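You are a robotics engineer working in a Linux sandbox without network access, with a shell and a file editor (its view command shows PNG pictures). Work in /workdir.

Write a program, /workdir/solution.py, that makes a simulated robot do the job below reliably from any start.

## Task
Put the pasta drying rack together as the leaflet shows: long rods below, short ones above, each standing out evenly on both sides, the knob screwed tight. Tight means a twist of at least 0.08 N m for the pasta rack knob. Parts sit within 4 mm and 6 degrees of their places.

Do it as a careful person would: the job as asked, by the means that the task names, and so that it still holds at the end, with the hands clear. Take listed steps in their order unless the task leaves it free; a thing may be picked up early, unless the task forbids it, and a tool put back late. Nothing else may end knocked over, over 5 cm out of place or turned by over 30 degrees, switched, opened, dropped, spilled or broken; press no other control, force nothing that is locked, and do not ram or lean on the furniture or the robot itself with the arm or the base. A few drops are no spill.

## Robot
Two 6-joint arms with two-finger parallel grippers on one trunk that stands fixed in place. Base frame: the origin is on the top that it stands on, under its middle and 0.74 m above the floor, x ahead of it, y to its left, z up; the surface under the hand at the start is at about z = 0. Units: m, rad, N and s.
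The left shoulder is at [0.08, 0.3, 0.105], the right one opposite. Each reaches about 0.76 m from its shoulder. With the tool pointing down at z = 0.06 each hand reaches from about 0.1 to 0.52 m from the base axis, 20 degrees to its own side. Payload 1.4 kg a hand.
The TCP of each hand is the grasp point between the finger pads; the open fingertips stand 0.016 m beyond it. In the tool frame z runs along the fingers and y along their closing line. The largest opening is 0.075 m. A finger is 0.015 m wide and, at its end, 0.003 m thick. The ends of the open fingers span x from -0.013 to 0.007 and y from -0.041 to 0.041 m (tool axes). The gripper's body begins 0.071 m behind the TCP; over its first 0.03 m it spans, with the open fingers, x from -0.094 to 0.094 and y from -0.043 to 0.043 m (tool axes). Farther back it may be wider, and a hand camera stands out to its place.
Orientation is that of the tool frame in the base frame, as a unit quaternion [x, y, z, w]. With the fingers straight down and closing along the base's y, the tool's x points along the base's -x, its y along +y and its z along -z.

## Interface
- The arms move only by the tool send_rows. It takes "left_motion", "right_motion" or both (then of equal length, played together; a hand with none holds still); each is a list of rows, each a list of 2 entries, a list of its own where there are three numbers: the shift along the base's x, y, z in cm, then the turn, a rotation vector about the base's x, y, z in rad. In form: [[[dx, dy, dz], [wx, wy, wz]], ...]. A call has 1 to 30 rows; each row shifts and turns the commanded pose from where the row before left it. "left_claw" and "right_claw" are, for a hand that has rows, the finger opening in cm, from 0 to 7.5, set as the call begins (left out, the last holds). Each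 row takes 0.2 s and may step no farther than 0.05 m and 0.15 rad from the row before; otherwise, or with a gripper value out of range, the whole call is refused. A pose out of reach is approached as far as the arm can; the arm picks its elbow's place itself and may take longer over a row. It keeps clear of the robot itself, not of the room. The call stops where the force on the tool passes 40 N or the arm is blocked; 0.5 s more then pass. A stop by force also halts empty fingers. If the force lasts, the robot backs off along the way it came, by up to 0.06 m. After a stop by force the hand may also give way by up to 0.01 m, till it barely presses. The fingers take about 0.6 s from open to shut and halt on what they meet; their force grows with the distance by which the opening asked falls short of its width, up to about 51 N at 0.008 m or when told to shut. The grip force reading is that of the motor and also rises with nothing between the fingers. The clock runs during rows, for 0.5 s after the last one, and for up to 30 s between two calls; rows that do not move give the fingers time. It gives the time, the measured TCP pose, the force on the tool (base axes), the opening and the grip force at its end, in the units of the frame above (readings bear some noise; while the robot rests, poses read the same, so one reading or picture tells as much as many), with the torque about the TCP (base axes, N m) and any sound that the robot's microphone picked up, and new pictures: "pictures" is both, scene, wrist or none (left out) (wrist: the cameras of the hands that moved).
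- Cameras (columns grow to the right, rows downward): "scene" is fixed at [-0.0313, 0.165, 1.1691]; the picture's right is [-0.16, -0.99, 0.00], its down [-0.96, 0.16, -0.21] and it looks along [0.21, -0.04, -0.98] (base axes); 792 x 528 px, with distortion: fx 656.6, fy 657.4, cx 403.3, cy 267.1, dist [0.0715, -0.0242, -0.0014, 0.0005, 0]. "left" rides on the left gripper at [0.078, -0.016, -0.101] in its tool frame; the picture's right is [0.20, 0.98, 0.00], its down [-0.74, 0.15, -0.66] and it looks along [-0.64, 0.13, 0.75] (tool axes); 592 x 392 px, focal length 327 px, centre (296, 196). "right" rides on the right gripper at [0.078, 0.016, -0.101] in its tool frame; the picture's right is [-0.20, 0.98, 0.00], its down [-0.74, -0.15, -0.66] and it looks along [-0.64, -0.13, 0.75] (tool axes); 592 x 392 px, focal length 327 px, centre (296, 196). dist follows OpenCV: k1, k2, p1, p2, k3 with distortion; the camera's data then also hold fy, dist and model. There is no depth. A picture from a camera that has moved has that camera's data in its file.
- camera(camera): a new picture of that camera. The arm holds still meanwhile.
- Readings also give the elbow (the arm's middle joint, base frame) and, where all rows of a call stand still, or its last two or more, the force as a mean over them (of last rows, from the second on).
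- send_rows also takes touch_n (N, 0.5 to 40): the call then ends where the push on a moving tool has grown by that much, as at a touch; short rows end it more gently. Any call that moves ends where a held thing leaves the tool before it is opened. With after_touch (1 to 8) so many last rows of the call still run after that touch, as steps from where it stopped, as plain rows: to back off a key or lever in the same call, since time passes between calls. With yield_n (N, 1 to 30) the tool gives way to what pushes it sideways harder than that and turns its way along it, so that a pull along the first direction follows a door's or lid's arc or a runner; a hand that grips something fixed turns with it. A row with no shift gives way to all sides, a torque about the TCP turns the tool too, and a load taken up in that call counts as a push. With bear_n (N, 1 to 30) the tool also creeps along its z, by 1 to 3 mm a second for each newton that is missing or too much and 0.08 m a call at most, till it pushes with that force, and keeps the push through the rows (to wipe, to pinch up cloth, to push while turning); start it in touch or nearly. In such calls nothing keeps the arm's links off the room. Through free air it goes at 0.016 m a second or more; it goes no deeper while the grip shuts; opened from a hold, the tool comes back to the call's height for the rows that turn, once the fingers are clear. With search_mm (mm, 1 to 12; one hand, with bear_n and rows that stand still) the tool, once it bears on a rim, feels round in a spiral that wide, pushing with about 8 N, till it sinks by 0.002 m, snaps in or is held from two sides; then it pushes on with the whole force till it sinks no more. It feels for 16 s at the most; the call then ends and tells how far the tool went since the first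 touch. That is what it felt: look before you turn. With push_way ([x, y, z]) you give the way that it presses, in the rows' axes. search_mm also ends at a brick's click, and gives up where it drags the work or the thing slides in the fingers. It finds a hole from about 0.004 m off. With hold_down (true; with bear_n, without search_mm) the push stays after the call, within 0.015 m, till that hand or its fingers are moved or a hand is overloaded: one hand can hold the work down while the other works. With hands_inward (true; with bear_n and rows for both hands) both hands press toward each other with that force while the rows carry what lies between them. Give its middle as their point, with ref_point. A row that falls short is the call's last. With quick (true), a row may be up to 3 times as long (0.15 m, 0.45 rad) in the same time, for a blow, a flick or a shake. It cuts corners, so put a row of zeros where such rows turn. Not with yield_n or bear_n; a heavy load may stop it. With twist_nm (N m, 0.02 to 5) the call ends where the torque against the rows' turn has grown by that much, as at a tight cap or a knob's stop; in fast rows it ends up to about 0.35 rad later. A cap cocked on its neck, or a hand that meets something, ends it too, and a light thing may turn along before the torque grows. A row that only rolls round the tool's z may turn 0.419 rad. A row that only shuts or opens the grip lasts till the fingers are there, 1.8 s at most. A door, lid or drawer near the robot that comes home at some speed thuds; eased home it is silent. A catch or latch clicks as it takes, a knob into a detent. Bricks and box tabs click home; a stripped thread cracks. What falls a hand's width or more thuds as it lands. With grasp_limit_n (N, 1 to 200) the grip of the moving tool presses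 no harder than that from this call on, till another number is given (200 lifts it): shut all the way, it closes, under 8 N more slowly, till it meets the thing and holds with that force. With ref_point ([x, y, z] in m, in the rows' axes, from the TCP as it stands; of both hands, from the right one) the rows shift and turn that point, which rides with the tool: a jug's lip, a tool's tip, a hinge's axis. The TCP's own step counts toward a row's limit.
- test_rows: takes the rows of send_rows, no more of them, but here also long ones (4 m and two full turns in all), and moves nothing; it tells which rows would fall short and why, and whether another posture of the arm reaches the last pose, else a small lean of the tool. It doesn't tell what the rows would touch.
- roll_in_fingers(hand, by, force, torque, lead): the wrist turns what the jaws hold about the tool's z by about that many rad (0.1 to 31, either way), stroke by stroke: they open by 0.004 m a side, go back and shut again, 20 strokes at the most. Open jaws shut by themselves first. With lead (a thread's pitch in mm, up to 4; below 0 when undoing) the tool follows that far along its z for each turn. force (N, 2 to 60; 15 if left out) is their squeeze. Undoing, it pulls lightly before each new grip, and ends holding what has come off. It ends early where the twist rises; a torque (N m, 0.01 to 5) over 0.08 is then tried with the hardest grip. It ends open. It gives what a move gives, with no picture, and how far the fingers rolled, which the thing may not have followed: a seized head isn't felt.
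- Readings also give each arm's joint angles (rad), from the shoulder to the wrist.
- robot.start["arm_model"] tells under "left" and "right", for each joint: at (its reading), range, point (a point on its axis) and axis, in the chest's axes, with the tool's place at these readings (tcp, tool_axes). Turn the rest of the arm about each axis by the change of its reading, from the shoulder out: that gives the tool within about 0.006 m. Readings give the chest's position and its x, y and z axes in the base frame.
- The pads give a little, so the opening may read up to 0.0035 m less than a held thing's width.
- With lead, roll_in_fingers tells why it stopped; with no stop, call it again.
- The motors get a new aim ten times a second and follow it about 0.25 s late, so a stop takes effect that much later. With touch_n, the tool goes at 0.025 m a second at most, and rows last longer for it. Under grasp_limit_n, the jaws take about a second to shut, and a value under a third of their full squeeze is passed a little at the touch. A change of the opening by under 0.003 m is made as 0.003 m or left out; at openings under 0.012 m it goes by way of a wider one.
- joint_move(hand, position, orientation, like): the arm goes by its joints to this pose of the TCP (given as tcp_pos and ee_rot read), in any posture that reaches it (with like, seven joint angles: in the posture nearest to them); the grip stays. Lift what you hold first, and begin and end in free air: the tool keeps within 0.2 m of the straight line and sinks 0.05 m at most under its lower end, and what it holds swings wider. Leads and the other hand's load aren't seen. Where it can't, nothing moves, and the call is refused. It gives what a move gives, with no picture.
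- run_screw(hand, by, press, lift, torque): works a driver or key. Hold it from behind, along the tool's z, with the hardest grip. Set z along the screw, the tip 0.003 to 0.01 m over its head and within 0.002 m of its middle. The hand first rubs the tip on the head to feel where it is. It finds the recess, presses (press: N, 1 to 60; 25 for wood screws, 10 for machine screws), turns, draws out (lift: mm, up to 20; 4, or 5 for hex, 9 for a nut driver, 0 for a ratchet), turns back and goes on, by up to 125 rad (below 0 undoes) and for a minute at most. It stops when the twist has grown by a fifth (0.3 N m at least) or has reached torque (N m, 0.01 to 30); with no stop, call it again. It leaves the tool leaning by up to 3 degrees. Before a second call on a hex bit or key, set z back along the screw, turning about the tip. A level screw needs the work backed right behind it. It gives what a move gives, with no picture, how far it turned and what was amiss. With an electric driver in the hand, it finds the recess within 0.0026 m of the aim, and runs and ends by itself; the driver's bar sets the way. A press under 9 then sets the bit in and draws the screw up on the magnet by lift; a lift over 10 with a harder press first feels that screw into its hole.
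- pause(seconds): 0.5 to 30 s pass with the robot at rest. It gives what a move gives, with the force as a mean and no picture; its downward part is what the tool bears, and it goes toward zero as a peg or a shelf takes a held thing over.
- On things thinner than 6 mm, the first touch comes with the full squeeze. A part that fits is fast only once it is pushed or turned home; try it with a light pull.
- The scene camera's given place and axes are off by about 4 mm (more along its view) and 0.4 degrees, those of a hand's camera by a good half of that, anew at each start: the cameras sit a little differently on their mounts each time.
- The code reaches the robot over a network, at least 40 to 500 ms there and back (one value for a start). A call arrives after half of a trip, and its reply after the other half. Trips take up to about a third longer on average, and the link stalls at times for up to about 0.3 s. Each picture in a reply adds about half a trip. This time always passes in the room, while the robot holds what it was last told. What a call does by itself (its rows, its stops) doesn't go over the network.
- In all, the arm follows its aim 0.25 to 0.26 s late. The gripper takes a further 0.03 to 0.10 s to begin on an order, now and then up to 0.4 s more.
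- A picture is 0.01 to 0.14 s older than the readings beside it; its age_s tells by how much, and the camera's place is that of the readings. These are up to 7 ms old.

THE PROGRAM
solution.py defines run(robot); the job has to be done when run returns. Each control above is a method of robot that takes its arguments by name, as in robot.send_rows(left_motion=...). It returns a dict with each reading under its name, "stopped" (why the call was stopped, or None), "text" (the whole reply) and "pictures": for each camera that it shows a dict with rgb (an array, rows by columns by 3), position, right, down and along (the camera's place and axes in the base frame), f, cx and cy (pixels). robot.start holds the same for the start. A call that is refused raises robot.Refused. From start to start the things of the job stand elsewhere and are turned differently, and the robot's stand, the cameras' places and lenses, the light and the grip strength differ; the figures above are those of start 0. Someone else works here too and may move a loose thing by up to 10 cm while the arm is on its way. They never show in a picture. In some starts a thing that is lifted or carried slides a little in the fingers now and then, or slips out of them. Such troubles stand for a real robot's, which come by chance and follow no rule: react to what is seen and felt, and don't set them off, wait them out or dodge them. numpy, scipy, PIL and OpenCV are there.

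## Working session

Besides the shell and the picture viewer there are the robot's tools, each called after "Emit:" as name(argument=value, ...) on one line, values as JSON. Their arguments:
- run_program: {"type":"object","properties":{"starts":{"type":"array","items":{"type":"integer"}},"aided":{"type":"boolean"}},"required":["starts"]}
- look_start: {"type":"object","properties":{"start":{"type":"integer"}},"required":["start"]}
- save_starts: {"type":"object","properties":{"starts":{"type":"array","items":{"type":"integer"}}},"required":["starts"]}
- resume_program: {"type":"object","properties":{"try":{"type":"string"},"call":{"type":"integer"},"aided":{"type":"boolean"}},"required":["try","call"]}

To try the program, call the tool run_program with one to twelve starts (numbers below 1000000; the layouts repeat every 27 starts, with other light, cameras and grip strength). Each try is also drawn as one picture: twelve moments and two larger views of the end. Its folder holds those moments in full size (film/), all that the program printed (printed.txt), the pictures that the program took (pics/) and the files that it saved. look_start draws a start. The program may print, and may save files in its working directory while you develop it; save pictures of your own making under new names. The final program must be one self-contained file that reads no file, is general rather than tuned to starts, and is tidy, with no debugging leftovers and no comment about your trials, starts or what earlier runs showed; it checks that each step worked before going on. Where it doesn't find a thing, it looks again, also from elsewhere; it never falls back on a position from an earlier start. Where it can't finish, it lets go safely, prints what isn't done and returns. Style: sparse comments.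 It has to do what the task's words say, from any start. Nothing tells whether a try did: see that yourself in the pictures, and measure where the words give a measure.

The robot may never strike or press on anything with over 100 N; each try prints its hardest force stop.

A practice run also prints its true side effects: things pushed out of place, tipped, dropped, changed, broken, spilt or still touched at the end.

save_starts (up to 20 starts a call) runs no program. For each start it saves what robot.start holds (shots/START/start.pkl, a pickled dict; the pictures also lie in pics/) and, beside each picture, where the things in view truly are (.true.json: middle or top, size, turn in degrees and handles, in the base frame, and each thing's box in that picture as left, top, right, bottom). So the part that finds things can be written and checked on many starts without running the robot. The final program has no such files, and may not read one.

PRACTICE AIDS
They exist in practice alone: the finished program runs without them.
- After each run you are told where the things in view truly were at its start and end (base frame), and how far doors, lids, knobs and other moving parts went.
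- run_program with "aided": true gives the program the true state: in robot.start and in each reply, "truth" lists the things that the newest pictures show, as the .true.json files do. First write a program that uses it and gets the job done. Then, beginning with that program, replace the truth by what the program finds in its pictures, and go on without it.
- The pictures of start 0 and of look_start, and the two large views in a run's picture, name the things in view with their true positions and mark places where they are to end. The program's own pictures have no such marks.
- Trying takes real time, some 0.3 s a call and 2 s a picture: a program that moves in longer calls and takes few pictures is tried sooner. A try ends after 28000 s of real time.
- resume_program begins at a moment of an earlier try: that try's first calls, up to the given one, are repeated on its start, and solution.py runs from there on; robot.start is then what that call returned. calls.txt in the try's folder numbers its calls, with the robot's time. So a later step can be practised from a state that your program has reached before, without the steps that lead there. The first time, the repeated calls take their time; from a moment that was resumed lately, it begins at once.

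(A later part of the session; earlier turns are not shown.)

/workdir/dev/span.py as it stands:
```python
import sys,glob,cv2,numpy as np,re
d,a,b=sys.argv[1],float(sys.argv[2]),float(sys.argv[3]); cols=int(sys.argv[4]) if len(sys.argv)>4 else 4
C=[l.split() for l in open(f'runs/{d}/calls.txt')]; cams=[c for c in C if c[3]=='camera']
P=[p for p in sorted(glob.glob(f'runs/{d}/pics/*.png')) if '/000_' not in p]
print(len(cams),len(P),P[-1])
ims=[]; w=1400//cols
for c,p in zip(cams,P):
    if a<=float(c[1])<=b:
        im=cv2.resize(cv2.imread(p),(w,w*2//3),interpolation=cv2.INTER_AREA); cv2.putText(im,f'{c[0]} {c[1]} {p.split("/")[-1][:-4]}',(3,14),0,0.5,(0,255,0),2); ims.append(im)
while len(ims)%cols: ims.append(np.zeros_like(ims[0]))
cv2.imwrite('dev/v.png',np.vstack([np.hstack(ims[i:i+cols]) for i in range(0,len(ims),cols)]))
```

Emit:
run_program(starts=[149,160,161,162,165,168,169,173,176,180,184,185])

```text
start 149: the program ran to its end; ended at 2045 s after 684 calls; force stops 0; side effects: none; picture: runs/045_start149/film.png
truly, at the start (base frame, m): pasta rack foot middle [0.21, 0.175, 0.015], turned -180.0 degrees; pasta rack post middle [0.427, -0.178, 0.017], turned -151.0 degrees; long drying rod middle [0.227, 0.468, 0.018], turned -81.0 degrees; long drying rod middle [0.272, 0.476, 0.018], turned -81.0 degrees; long drying rod middle [0.318, 0.483, 0.018], turned -81.0 degrees; long drying rod middle [0.363, 0.491, 0.018], turned -81.0 degrees; short drying rod middle [0.192, -0.099, 0.018], turned -76.0 degrees; short drying rod middle [0.237, -0.088, 0.018], turned -76.0 degrees; short drying rod middle [0.282, -0.077, 0.018], turned -76.0 degrees; pasta rack knob middle [0.238, -0.277, 0.016], turned -113.0 degrees; long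 rod rest middle [0.295, 0.479, 0.009], turned -81.0 degrees; short rod rest middle [0.237, -0.088, 0.009], turned -76.0 degrees; pasta rack leaflet middle [0.529, 0.393, 0.133], turned -94.0 degrees
truly, at the end (base frame, m): pasta rack foot middle [0.287, 0.151, 0.015], turned -175.0 degrees; pasta rack post middle [0.287, 0.151, 0.144], turned -176.0 degrees; long drying rod middle [0.288, 0.152, 0.139], turned 95.0 degrees; long drying rod middle [0.287, 0.152, 0.166], turned 139.0 degrees; long drying rod middle [0.289, 0.153, 0.112], turned 48.0 degrees; long drying rod middle [0.287, 0.151, 0.085], turned -177.0 degrees; short drying rod middle [0.288, 0.152, 0.22], turned -131.0 degrees; short drying rod middle [0.287, 0.152, 0.247], turned -85.0 degrees; short drying rod middle [0.289, 0.151, 0.193], turned -177.0 degrees; pasta rack knob middle [0.287, 0.151, 0.281], turned 42.0 degrees; short rod rest middle [0.236, -0.088, 0.009], turned -77.0 degrees; pasta rack leaflet middle [0.529, 0.393, 0.133], turned -94.0 degrees; long rod rest middle [0.296, 0.479, 0.009], turned -81.0 degrees

start 160: the program ran to its end; ended at 1954 s after 708 calls; force stops 0; side effects: none; picture: runs/045_start160/film.png
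truly, at the start (base frame, m): pasta rack foot middle [0.227, 0.061, 0.015], turned 33.0 degrees; pasta rack post middle [0.404, -0.209, 0.017], turned -121.0 degrees; long drying rod middle [0.276, 0.361, 0.018], turned -95.0 degrees; long drying rod middle [0.321, 0.357, 0.018], turned -95.0 degrees; long drying rod middle [0.367, 0.353, 0.018], turned -95.0 degrees; long drying rod middle [0.413, 0.349, 0.018], turned -95.0 degrees; short drying rod middle [0.209, -0.183, 0.018], turned -89.0 degrees; short drying rod middle [0.255, -0.183, 0.018], turned -89.0 degrees; short drying rod middle [0.301, -0.183, 0.018], turned -89.0 degrees; pasta rack knob middle [0.297, -0.39, 0.016], turned 82.0 degrees; long rod rest middle [0.344, 0.355, 0.009], turned -95.0 degrees; pasta rack leaflet middle [0.577, 0.238, 0.133], turned -93.0 degrees; short rod rest middle [0.255, -0.183, 0.009], turned -89.0 degrees
truly, at the end (base frame, m): pasta rack foot middle [0.216, 0.033, 0.015], turned 163.0 degrees; pasta rack post middle [0.216, 0.033, 0.144], turned 163.0 degrees; long drying rod middle [0.217, 0.033, 0.112], turned -152.0 degrees; long drying rod middle [0.216, 0.033, 0.166], turned -62.0 degrees; long drying rod middle [0.216, 0.032, 0.139], turned -107.0 degrees; long drying rod middle [0.215, 0.033, 0.085], turned 162.0 degrees; short drying rod middle [0.216, 0.034, 0.247], turned 72.0 degrees; short drying rod middle [0.215, 0.033, 0.22], turned -152.0 degrees; short drying rod middle [0.217, 0.032, 0.193], turned 164.0 degrees; pasta rack knob middle [0.216, 0.033, 0.281], turned -26.0 degrees; short rod rest middle [0.256, -0.183, 0.009], turned -89.0 degrees; long rod rest middle [0.344, 0.355, 0.009], turned -95.0 degrees; pasta rack leaflet middle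 [0.577, 0.238, 0.133], turned -93.0 degrees
the right arm stopped: stopped in row 5 (right hand): the held thing left the tool; the commanded pose is now the measured one; trying again

start 161: the program ran to its end; ended at 2011 s after 722 calls; force stops 0; side effects: none; picture: runs/045_start161/film.png
truly, at the start (base frame, m): pasta rack foot middle [0.375, 0.159, 0.015], turned -101.0 degrees; pasta rack post middle [0.437, -0.094, 0.017], turned -122.0 degrees; long drying rod middle [0.176, 0.491, 0.018], turned -113.0 degrees; long drying rod middle [0.219, 0.473, 0.018], turned -113.0 degrees; long drying rod middle [0.261, 0.455, 0.018], turned -113.0 degrees; long drying rod middle [0.303, 0.436, 0.018], turned -113.0 degrees; short drying rod middle [0.243, -0.092, 0.018], turned -84.0 degrees; short drying rod middle [0.289, -0.087, 0.018], turned -84.0 degrees; short drying rod middle [0.335, -0.083, 0.018], turned -84.0 degrees; pasta rack knob middle [0.081, -0.114, 0.016], turned 64.0 degrees; long rod rest middle [0.24, 0.464, 0.009], turned -113.0 degrees; short rod rest middle [0.289, -0.087, 0.009], turned -84.0 degrees
truly, at the end (base frame, m): pasta rack foot middle [0.384, 0.144, 0.015], turned -132.0 degrees; pasta rack post middle [0.384, 0.143, 0.144], turned 48.0 degrees; long drying rod middle [0.383, 0.144, 0.139], turned -42.0 degrees; long drying rod middle [0.384, 0.144, 0.166], turned -177.0 degrees; long drying rod middle [0.384, 0.144, 0.112], turned 93.0 degrees; long drying rod middle [0.384, 0.143, 0.085], turned 48.0 degrees; short drying rod middle [0.384, 0.145, 0.22], turned 93.0 degrees; short drying rod middle [0.384, 0.144, 0.247], turned 138.0 degrees; short drying rod middle [0.384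, 0.143, 0.193], turned -133.0 degrees; pasta rack knob middle [0.384, 0.143, 0.281], turned 154.0 degrees; long rod rest middle [0.24, 0.464, 0.009], turned -113.0 degrees; short rod rest middle [0.289, -0.088, 0.009], turned -83.0 degrees; pasta rack leaflet middle [0.628, 0.347, 0.133], turned -84.0 degrees

start 162: the program ran to its end; ended at 1875 s after 643 calls; force stops 0; side effects: none; picture: runs/045_start162/film.png
truly, at the start (base frame, m): pasta rack foot middle [0.266, -0.081, 0.015], turned 178.0 degrees; pasta rack post middle [0.439, -0.238, 0.017], turned -136.0 degrees; long drying rod middle [0.166, 0.211, 0.018], turned -97.0 degrees; long drying rod middle [0.211, 0.205, 0.018], turned -97.0 degrees; long drying rod middle [0.257, 0.199, 0.018], turned -97.0 degrees; long drying rod middle [0.302, 0.193, 0.018], turned -97.0 degrees; short drying rod middle [0.24, -0.297, 0.018], turned -112.0 degrees; short drying rod middle [0.283, -0.314, 0.018], turned -112.0 degrees; short drying rod middle [0.326, -0.332, 0.018], turned -112.0 degrees; pasta rack knob middle [0.439, -0.463, 0.016], turned 177.0 degrees; short rod rest middle [0.283, -0.314, 0.009], turned -112.0 degrees; pasta rack leaflet middle [0.62, 0.282, 0.133], turned -105.0 degrees; long rod rest middle [0.234, 0.202, 0.009], turned -97.0 degrees
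truly, at the end (base frame, m): pasta rack foot middle [0.268, -0.081, 0.015], turned 152.0 degrees; pasta rack post middle [0.268, -0.081, 0.144], turned -29.0 degrees; long drying rod middle [0.267, -0.081, 0.112], turned 15.0 degrees; long drying rod middle [0.268, -0.082, 0.166], turned -75.0 degrees; long drying rod middle [0.268, -0.082, 0.139], turned -119.0 degrees; long drying rod middle [0.266, -0.08, 0.085], turned 150.0 degrees; short drying rod middle [0.267, -0.081, 0.247], turned -119.0 degrees; short drying rod middle [0.269, -0.081, 0.22], turned -164.0 degrees; short drying rod middle [0.268, -0.081, 0.193], turned -30.0 degrees; pasta rack knob middle [0.268, -0.081, 0.281], turned -76.0 degrees; short rod rest middle [0.284, -0.315, 0.009], turned -112.0 degrees; long rod rest middle [0.233, 0.202, 0.009], turned -97.0 degrees

start 165: the program ran to its end; ended at 2493 s after 791 calls; force stops 0; side effects: none; picture: runs/045_start165/film.png
truly, at the start (base frame, m): pasta rack foot middle [0.317, 0.25, 0.015], turned -69.0 degrees; pasta rack post middle [0.426, -0.048, 0.017], turned -117.0 degrees; long drying rod middle [0.307, 0.524, 0.018], turned -71.0 degrees; long drying rod middle [0.35, 0.539, 0.018], turned -71.0 degrees; long drying rod middle [0.394, 0.554, 0.018], turned -71.0 degrees; long drying rod middle [0.437, 0.569, 0.018], turned -71.0 degrees; short drying rod middle [0.144, -0.025, 0.018], turned -66.0 degrees; short drying rod middle [0.186, -0.006, 0.018], turned -66.0 degrees; short drying rod middle [0.228, 0.013, 0.018], turned -66.0 degrees; pasta rack knob middle [0.593, 0.107, 0.016], turned 50.0 degrees; long rod rest middle [0.372, 0.547, 0.009], turned -71.0 degrees; short rod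 rest middle [0.186, -0.006, 0.009], turned -66.0 degrees
truly, at the end (base frame, m): pasta rack foot middle [0.322, 0.288, 0.015], turned 166.0 degrees; pasta rack post middle [0.322, 0.288, 0.144], turned -15.0 degrees; long drying rod middle [0.322, 0.288, 0.112], turned 29.0 degrees; long drying rod middle [0.322, 0.288, 0.139], turned -105.0 degrees; long drying rod middle [0.323, 0.287, 0.085], turned -15.0 degrees; long drying rod middle [0.321, 0.288, 0.166], turned 120.0 degrees; short drying rod middle [0.322, 0.288, 0.22], turned 31.0 degrees; short drying rod middle [0.322, 0.288, 0.247], turned -105.0 degrees; short drying rod middle [0.322, 0.288, 0.193], turned 165.0 degrees; pasta rack knob middle [0.322, 0.288, 0.281], turned -64.0 degrees; short rod rest middle [0.186, -0.006, 0.009], turned -66.0 degrees
the left arm cannot go that way; trying again
the left arm cannot go that way; trying again
the left arm stopped: stopped in row 30 (left hand): the arm was blocked; the commanded pose is now the measured one; trying again

start 168: the program ran to its end; ended at 1809 s after 642 calls; force stops 0; side effects: none; picture: runs/045_start168/film.png
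truly, at the start (base frame, m): pasta rack foot middle [0.191, 0.043, 0.015], turned -59.0 degrees; pasta rack post middle [0.458, -0.225, 0.017], turned -139.0 degrees; long drying rod middle [0.213, 0.342, 0.018], turned -76.0 degrees; long drying rod middle [0.258, 0.353, 0.018], turned -76.0 degrees; long drying rod middle [0.302, 0.364, 0.018], turned -76.0 degrees; long drying rod middle [0.347, 0.375, 0.018], turned -76.0 degrees; short drying rod middle [0.253, -0.223, 0.018], turned -124.0 degrees; short drying rod middle [0.291, -0.249, 0.018], turned -124.0 degrees; short drying rod middle [0.329, -0.275, 0.018], turned -124.0 degrees; pasta rack knob middle [0.356, -0.495, 0.016], turned 121.0 degrees; short rod rest middle [0.291, -0.249, 0.009], turned -124.0 degrees; long rod rest middle [0.28, 0.359, 0.009], turned -76.0 degrees; pasta rack leaflet middle [0.598, 0.163, 0.133], turned -77.0 degrees
truly, at the end (base frame, m): pasta rack foot middle [0.241, 0.054, 0.015], turned -166.0 degrees; pasta rack post middle [0.241, 0.054, 0.144], turned 13.0 degrees; long drying rod middle [0.241, 0.054, 0.139], turned 103.0 degrees; long drying rod middle [0.241, 0.054, 0.166], turned 148.0 degrees; long drying rod middle [0.242, 0.055, 0.112], turned 58.0 degrees; long drying rod middle [0.242, 0.054, 0.085], turned 12.0 degrees; short drying rod middle [0.241, 0.055, 0.247], turned 103.0 degrees; short drying rod middle [0.241, 0.053, 0.22], turned -123.0 degrees; short drying rod middle [0.241, 0.054, 0.193], turned -168.0 degrees; pasta rack knob middle [0.241, 0.054, 0.281], turned -81.0 degrees; long rod rest middle [0.278, 0.358, 0.009], turned -76.0 degrees; short rod rest middle [0.289, -0.247, 0.009], turned -125.0 degrees; pasta rack leaflet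 middle [0.598, 0.163, 0.133], turned -77.0 degrees

start 169: the program ran to its end; ended at 1948 s after 742 calls; force stops 0; side effects: none; picture: runs/045_start169/film.png
truly, at the start (base frame, m): pasta rack foot middle [0.198, 0.002, 0.015], turned 59.0 degrees; pasta rack post middle [0.517, -0.246, 0.017], turned -150.0 degrees; long drying rod middle [0.204, 0.309, 0.018], turned -100.0 degrees; long drying rod middle [0.249, 0.301, 0.018], turned -100.0 degrees; long drying rod middle [0.294, 0.293, 0.018], turned -100.0 degrees; long drying rod middle [0.34, 0.285, 0.018], turned -100.0 degrees; short drying rod middle [0.25, -0.248, 0.018], turned -99.0 degrees; short drying rod middle [0.295, -0.255, 0.018], turned -99.0 degrees; short drying rod middle [0.341, -0.262, 0.018], turned -99.0 degrees; pasta rack knob middle [0.293, -0.435, 0.016], turned 43.0 degrees; short rod rest middle [0.295, -0.255, 0.009], turned -99.0 degrees; long rod rest middle [0.272, 0.297, 0.009], turned -100.0 degrees; pasta rack leaflet middle [0.587, 0.222, 0.133], turned -108.0 degrees
truly, at the end (base frame, m): pasta rack foot middle [0.223, 0.009, 0.015], turned 31.0 degrees; pasta rack post middle [0.223, 0.009, 0.144], turned 31.0 degrees; long drying rod middle [0.224, 0.01, 0.112], turned -104.0 degrees; long drying rod middle [0.224, 0.008, 0.166], turned -14.0 degrees; long drying rod middle [0.224, 0.009, 0.139], turned -59.0 degrees; long drying rod middle [0.224, 0.009, 0.085], turned 31.0 degrees; short drying rod middle [0.223, 0.008, 0.193], turned -149.0 degrees; short drying rod middle [0.223, 0.009, 0.247], turned -59.0 degrees; short drying rod middle [0.223, 0.008, 0.22], turned -103.0 degrees; pasta rack knob middle [0.223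, 0.009, 0.281], turned 43.0 degrees; short rod rest middle [0.296, -0.255, 0.009], turned -99.0 degrees; long rod rest middle [0.271, 0.298, 0.009], turned -100.0 degrees; pasta rack leaflet middle [0.587, 0.222, 0.133], turned -108.0 degrees

start 173: the program ran to its end; ended at 1973 s after 699 calls; force stops 0; side effects: none; picture: runs/045_start173/film.png
truly, at the start (base frame, m): pasta rack foot middle [0.266, 0.092, 0.015], turned -171.0 degrees; pasta rack post middle [0.451, -0.063, 0.017], turned -139.0 degrees; long drying rod middle [0.227, 0.387, 0.018], turned -89.0 degrees; long drying rod middle [0.273, 0.388, 0.018], turned -89.0 degrees; long drying rod middle [0.319, 0.388, 0.018], turned -89.0 degrees; long drying rod middle [0.365, 0.389, 0.018], turned -89.0 degrees; short drying rod middle [0.214, -0.177, 0.018], turned -69.0 degrees; short drying rod middle [0.257, -0.161, 0.018], turned -69.0 degrees; short drying rod middle [0.299, -0.144, 0.018], turned -69.0 degrees; long rod rest middle [0.296, 0.388, 0.009], turned -89.0 degrees; short rod rest middle [0.257, -0.161, 0.009], turned -69.0 degrees; pasta rack leaflet middle [0.646, 0.302, 0.133], turned -80.0 degrees
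truly, at the end (base frame, m): pasta rack foot middle [0.281, 0.128, 0.015], turned 78.0 degrees; pasta rack post middle [0.281, 0.128, 0.144], turned -102.0 degrees; long drying rod middle [0.28, 0.128, 0.166], turned 33.0 degrees; long drying rod middle [0.281, 0.128, 0.139], turned -12.0 degrees; long drying rod middle [0.281, 0.128, 0.112], turned -57.0 degrees; long drying rod middle [0.281, 0.129, 0.085], turned 77.0 degrees; short drying rod middle [0.28, 0.129, 0.247], turned 168.0 degrees; short drying rod middle [0.281, 0.128, 0.22], turned 122.0 degrees; short drying rod middle [0.281, 0.129, 0.193], turned 77.0 degrees; pasta rack knob middle [0.281, 0.128, 0.281], turned -58.0 degrees; long rod rest middle [0.298, 0.388, 0.009], turned -90.0 degrees; short rod rest middle [0.254, -0.161, 0.009], turned -69.0 degrees; pasta rack leaflet middle [0.646, 0.302, 0.133], turned -80.0 degrees

start 176: the program ran to its end; ended at 2366 s after 788 calls; force stops 0; side effects: none; picture: runs/045_start176/film.png
truly, at the start (base frame, m): pasta rack foot middle [0.21, 0.175, 0.015], turned -180.0 degrees; pasta rack post middle [0.427, -0.178, 0.017], turned -151.0 degrees; long drying rod middle [0.227, 0.468, 0.018], turned -81.0 degrees; long drying rod middle [0.272, 0.476, 0.018], turned -81.0 degrees; long drying rod middle [0.318, 0.483, 0.018], turned -81.0 degrees; long drying rod middle [0.363, 0.491, 0.018], turned -81.0 degrees; short drying rod middle [0.192, -0.099, 0.018], turned -76.0 degrees; short drying rod middle [0.237, -0.088, 0.018], turned -76.0 degrees; short drying rod middle [0.282, -0.077, 0.018], turned -76.0 degrees; long rod rest middle [0.295, 0.479, 0.009], turned -81.0 degrees; short rod rest middle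 [0.237, -0.088, 0.009], turned -76.0 degrees; pasta rack leaflet middle [0.529, 0.393, 0.133], turned -94.0 degrees
truly, at the end (base frame, m): pasta rack foot middle [0.285, 0.145, 0.015], turned -101.0 degrees; pasta rack post middle [0.285, 0.145, 0.144], turned 78.0 degrees; long drying rod middle [0.286, 0.145, 0.166], turned 33.0 degrees; long drying rod middle [0.285, 0.145, 0.139], turned -13.0 degrees; long drying rod middle [0.285, 0.144, 0.085], turned 77.0 degrees; long drying rod middle [0.285, 0.144, 0.112], turned 122.0 degrees; short drying rod middle [0.284, 0.146, 0.22], turned -57.0 degrees; short drying rod middle [0.284, 0.145, 0.247], turned 167.0 degrees; short drying rod middle [0.285, 0.144, 0.193], turned -101.0 degrees; pasta rack knob middle [0.285, 0.145, 0.281], turned 177.0 degrees; short rod rest middle [0.241, -0.087, 0.009], turned -75.0 degrees; pasta rack leaflet middle [0.529, 0.393, 0.133], turned -94.0 degrees; long rod rest middle [0.294, 0.479, 0.009], turned -81.0 degrees
the post cannot be seen at its place; trying again

start 180: the program ran to its end; ended at 2006 s after 726 calls; force stops 0; side effects: none; picture: runs/045_start180/film.png
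truly, at the start (base frame, m): pasta rack foot middle [0.331, 0.035, 0.015], turned 97.0 degrees; pasta rack post middle [0.459, -0.254, 0.017], turned -122.0 degrees; long drying rod middle [0.224, 0.35, 0.018], turned -77.0 degrees; long drying rod middle [0.269, 0.36, 0.018], turned -77.0 degrees; long drying rod middle [0.314, 0.37, 0.018], turned -77.0 degrees; long drying rod middle [0.359, 0.38, 0.018], turned -77.0 degrees; short drying rod middle [0.17, -0.214, 0.018], turned -82.0 degrees; short drying rod middle [0.216, -0.208, 0.018], turned -82.0 degrees; short drying rod middle [0.261, -0.201, 0.018], turned -82.0 degrees; pasta rack knob middle [0.367, -0.374, 0.016], turned 88.0 degrees; long rod rest middle [0.291, 0.365, 0.009], turned -77.0 degrees; pasta rack leaflet middle [0.626, 0.293, 0.133], turned -74.0 degrees; short rod rest middle [0.216, -0.208, 0.009], turned -82.0 degrees
truly, at the end (base frame, m): pasta rack foot middle [0.339, 0.05, 0.015], turned -37.0 degrees; pasta rack post middle [0.339, 0.049, 0.144], turned -38.0 degrees; long drying rod middle [0.339, 0.049, 0.139], turned -129.0 degrees; long drying rod middle [0.339, 0.049, 0.166], turned -83.0 degrees; long drying rod middle [0.34, 0.049, 0.112], turned 7.0 degrees; long drying rod middle [0.339, 0.049, 0.085], turned -39.0 degrees; short drying rod middle [0.338, 0.049, 0.247], turned 52.0 degrees; short drying rod middle [0.339, 0.049, 0.22], turned -173.0 degrees; short drying rod middle [0.34, 0.048, 0.193], turned 142.0 degrees; pasta rack knob middle [0.339, 0.049, 0.281], turned 90.0 degrees; long rod rest middle [0.29, 0.365, 0.009], turned -78.0 degrees; short rod rest middle [0.217, -0.208, 0.009], turned -81.0 degrees

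start 184: the program ran to its end; ended at 2212 s after 743 calls; force stops 0; side effects: none; picture: runs/045_start184/film.png
truly, at the start (base frame, m): pasta rack foot middle [0.39, -0.264, 0.015], turned -66.0 degrees; pasta rack post middle [0.431, -0.558, 0.017], turned -115.0 degrees; long drying rod middle [0.186, 0.068, 0.018], turned -87.0 degrees; long drying rod middle [0.232, 0.071, 0.018], turned -87.0 degrees; long drying rod middle [0.278, 0.074, 0.018], turned -87.0 degrees; long drying rod middle [0.324, 0.076, 0.018], turned -87.0 degrees; short drying rod middle [0.207, -0.551, 0.018], turned -92.0 degrees; short drying rod middle [0.253, -0.553, 0.018], turned -92.0 degrees; short drying rod middle [0.299, -0.554, 0.018], turned -92.0 degrees; long rod rest middle [0.255, 0.072, 0.009], turned -87.0 degrees; short rod rest middle [0.253, -0.553, 0.009], turned -92.0 degrees; pasta rack leaflet middle [0.645, -0.001, 0.133], turned -98.0 degrees
truly, at the end (base frame, m): pasta rack foot middle [0.404, -0.254, 0.015], turned -93.0 degrees; pasta rack post middle [0.404, -0.254, 0.144], turned -94.0 degrees; long drying rod middle [0.405, -0.256, 0.112], turned 131.0 degrees; long drying rod middle [0.403, -0.256, 0.166], turned -140.0 degrees; long drying rod middle [0.403, -0.255, 0.139], turned 176.0 degrees; long drying rod middle [0.404, -0.256, 0.085], turned -94.0 degrees; short drying rod middle [0.404, -0.254, 0.193], turned -95.0 degrees; short drying rod middle [0.405, -0.255, 0.22], turned -48.0 degrees; short drying rod middle [0.404, -0.255, 0.247], turned -4.0 degrees; pasta rack knob middle [0.404, -0.254, 0.281], turned -85.0 degrees; long rod rest middle [0.255, 0.072, 0.009], turned -87.0 degrees; short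 rod rest middle [0.252, -0.553, 0.009], turned -92.0 degrees

start 185: the program ran to its end; ended at 2170 s after 712 calls; force stops 0; side effects: none; picture: runs/045_start185/film.png
truly, at the start (base frame, m): pasta rack foot middle [0.262, -0.274, 0.015], turned -78.0 degrees; pasta rack post middle [0.486, -0.571, 0.017], turned -101.0 degrees; long drying rod middle [0.157, 0.045, 0.018], turned -112.0 degrees; long drying rod middle [0.199, 0.028, 0.018], turned -112.0 degrees; long drying rod middle [0.242, 0.011, 0.018], turned -112.0 degrees; long drying rod middle [0.285, -0.006, 0.018], turned -112.0 degrees; short drying rod middle [0.272, -0.572, 0.018], turned -89.0 degrees; short drying rod middle [0.318, -0.571, 0.018], turned -89.0 degrees; short drying rod middle [0.364, -0.57, 0.018], turned -89.0 degrees; pasta rack knob middle [0.205, -0.565, 0.016], turned 41.0 degrees; short rod rest middle [0.318, -0.571, 0.009], turned -89.0 degrees; long rod rest middle [0.221, 0.019, 0.009], turned -112.0 degrees; pasta rack leaflet middle [0.599, -0.031, 0.133], turned -70.0 degrees
truly, at the end (base frame, m): pasta rack foot middle [0.324, -0.243, 0.015], turned -172.0 degrees; pasta rack post middle [0.324, -0.243, 0.144], turned 7.0 degrees; long drying rod middle [0.324, -0.243, 0.112], turned -129.0 degrees; long drying rod middle [0.324, -0.243, 0.139], turned 96.0 degrees; long drying rod middle [0.323, -0.242, 0.166], turned 142.0 degrees; long drying rod middle [0.323, -0.243, 0.085], turned -173.0 degrees; short drying rod middle [0.324, -0.244, 0.247], turned -84.0 degrees; short drying rod middle [0.325, -0.242, 0.22], turned 51.0 degrees; short drying rod middle [0.324, -0.243, 0.193], turned 7.0 degrees; pasta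 rack knob middle [0.324, -0.243, 0.281], turned 151.0 degrees
```

```bash
cd /workdir; grep -v "s camera$\|s send_rows$" runs/045_start165/calls.txt runs/045_start160/calls.txt | head; python - <<'E'
import cv2,numpy as np
ims=[cv2.imread(f'runs/045_start{n}/film.png')[:600] for n in (160,165)]
cv2.imwrite('dev/v.png',np.vstack(ims))
E
```

```text
(no output)
```

View /workdir/dev/v.png

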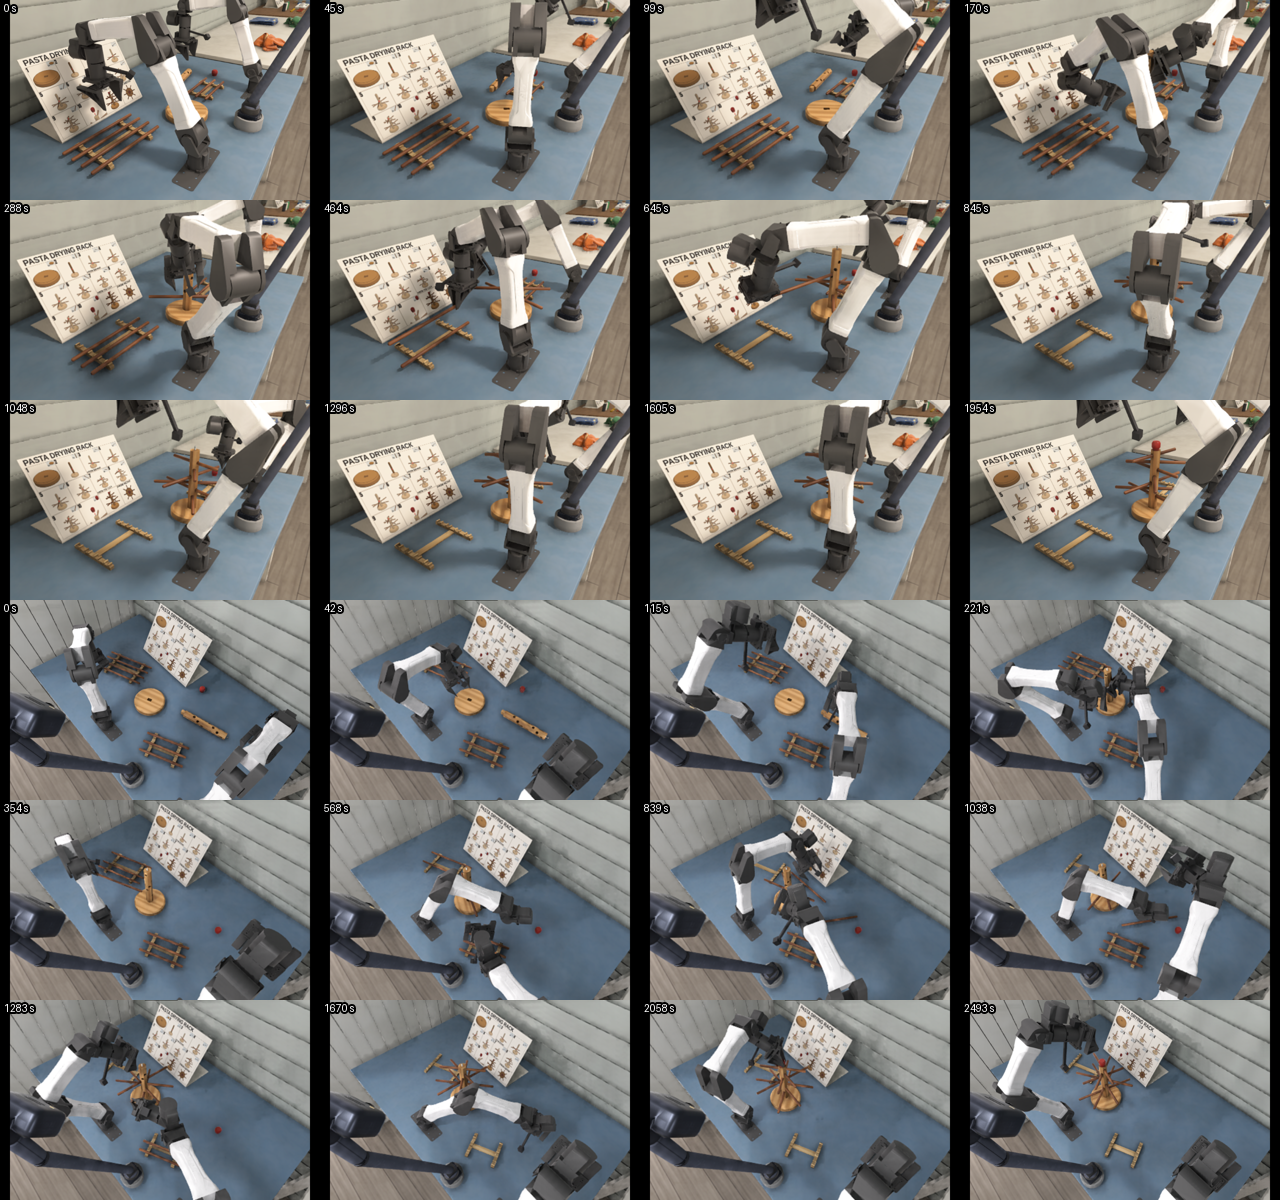

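```bash
cd /workdir; python dev/span.py 045_start165 760 1240 8; cp dev/v.png dev/v2.png; python dev/span.py 045_start160 700 1200 9; grep -h "blocked" runs/*/printed.txt | cut -c1-90 | sort | uniq -c; grep -l "blocked" runs/*/printed.txt
```

```text
252 252 runs/045_start165/pics/855_right.png
236 236 runs/045_start160/pics/769_right.png
      1 the left arm stopped: stopped in row 30 (left hand): the arm was blocked; the commanded po
runs/045_start165/printed.txt
```

View /workdir/dev/v2.png

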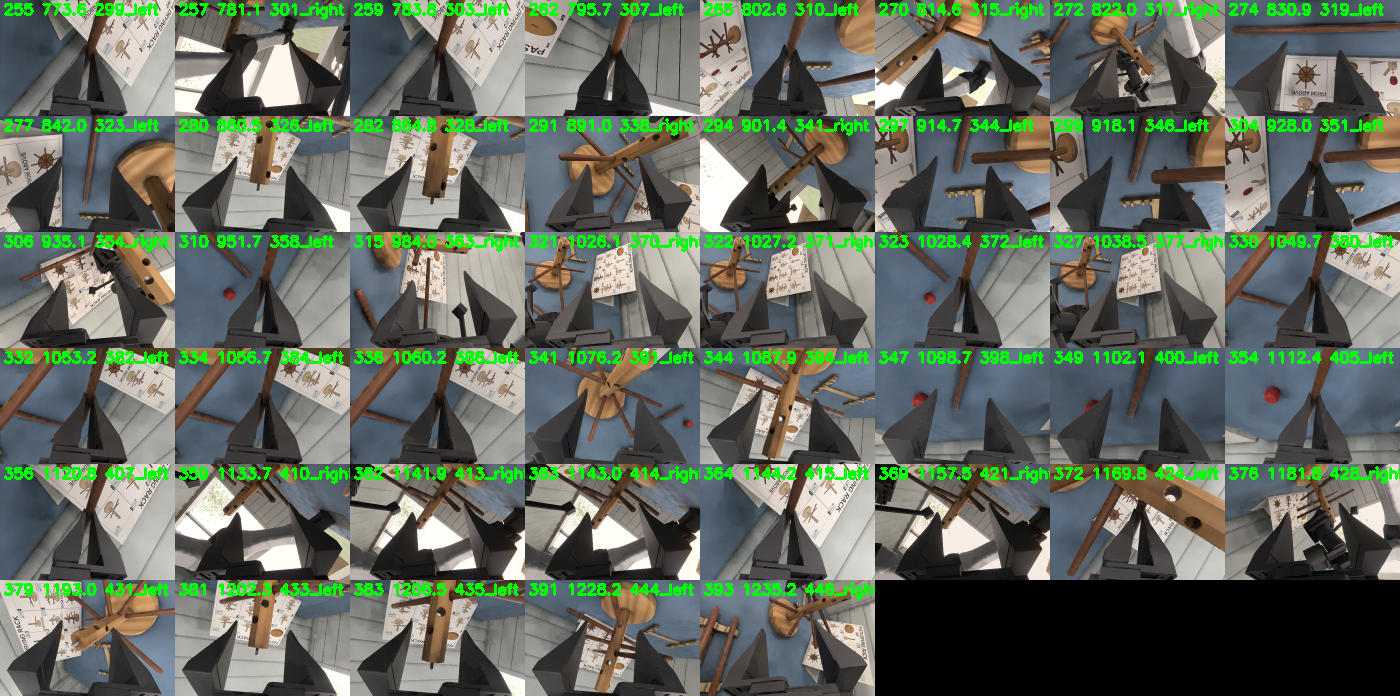

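View /workdir/dev/v.png

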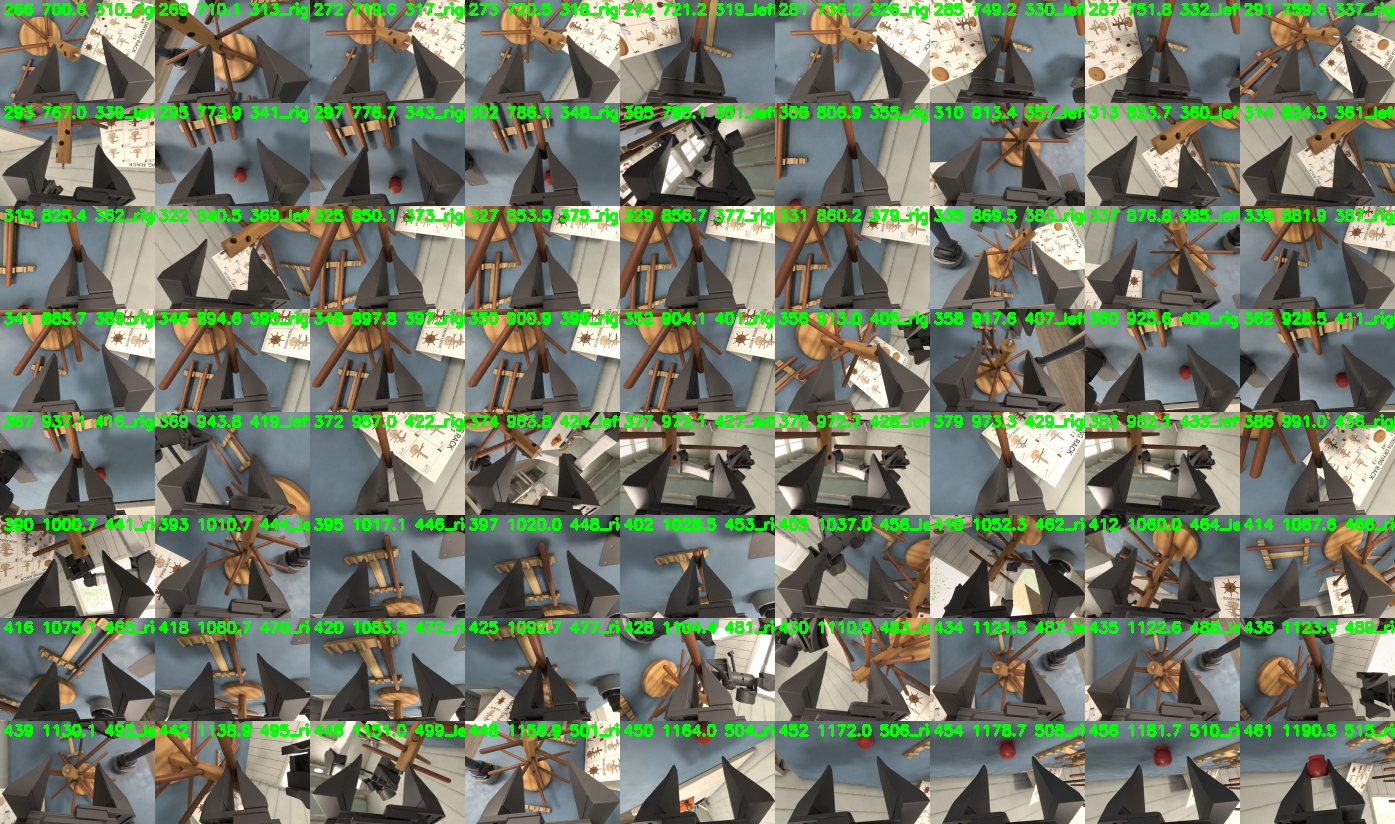

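```bash
cd /workdir && cmp solution.py dev/solution_045.py && echo same && python3 -m py_compile solution.py && wc -l solution.py
```

```text
same
2173 solution.py
```

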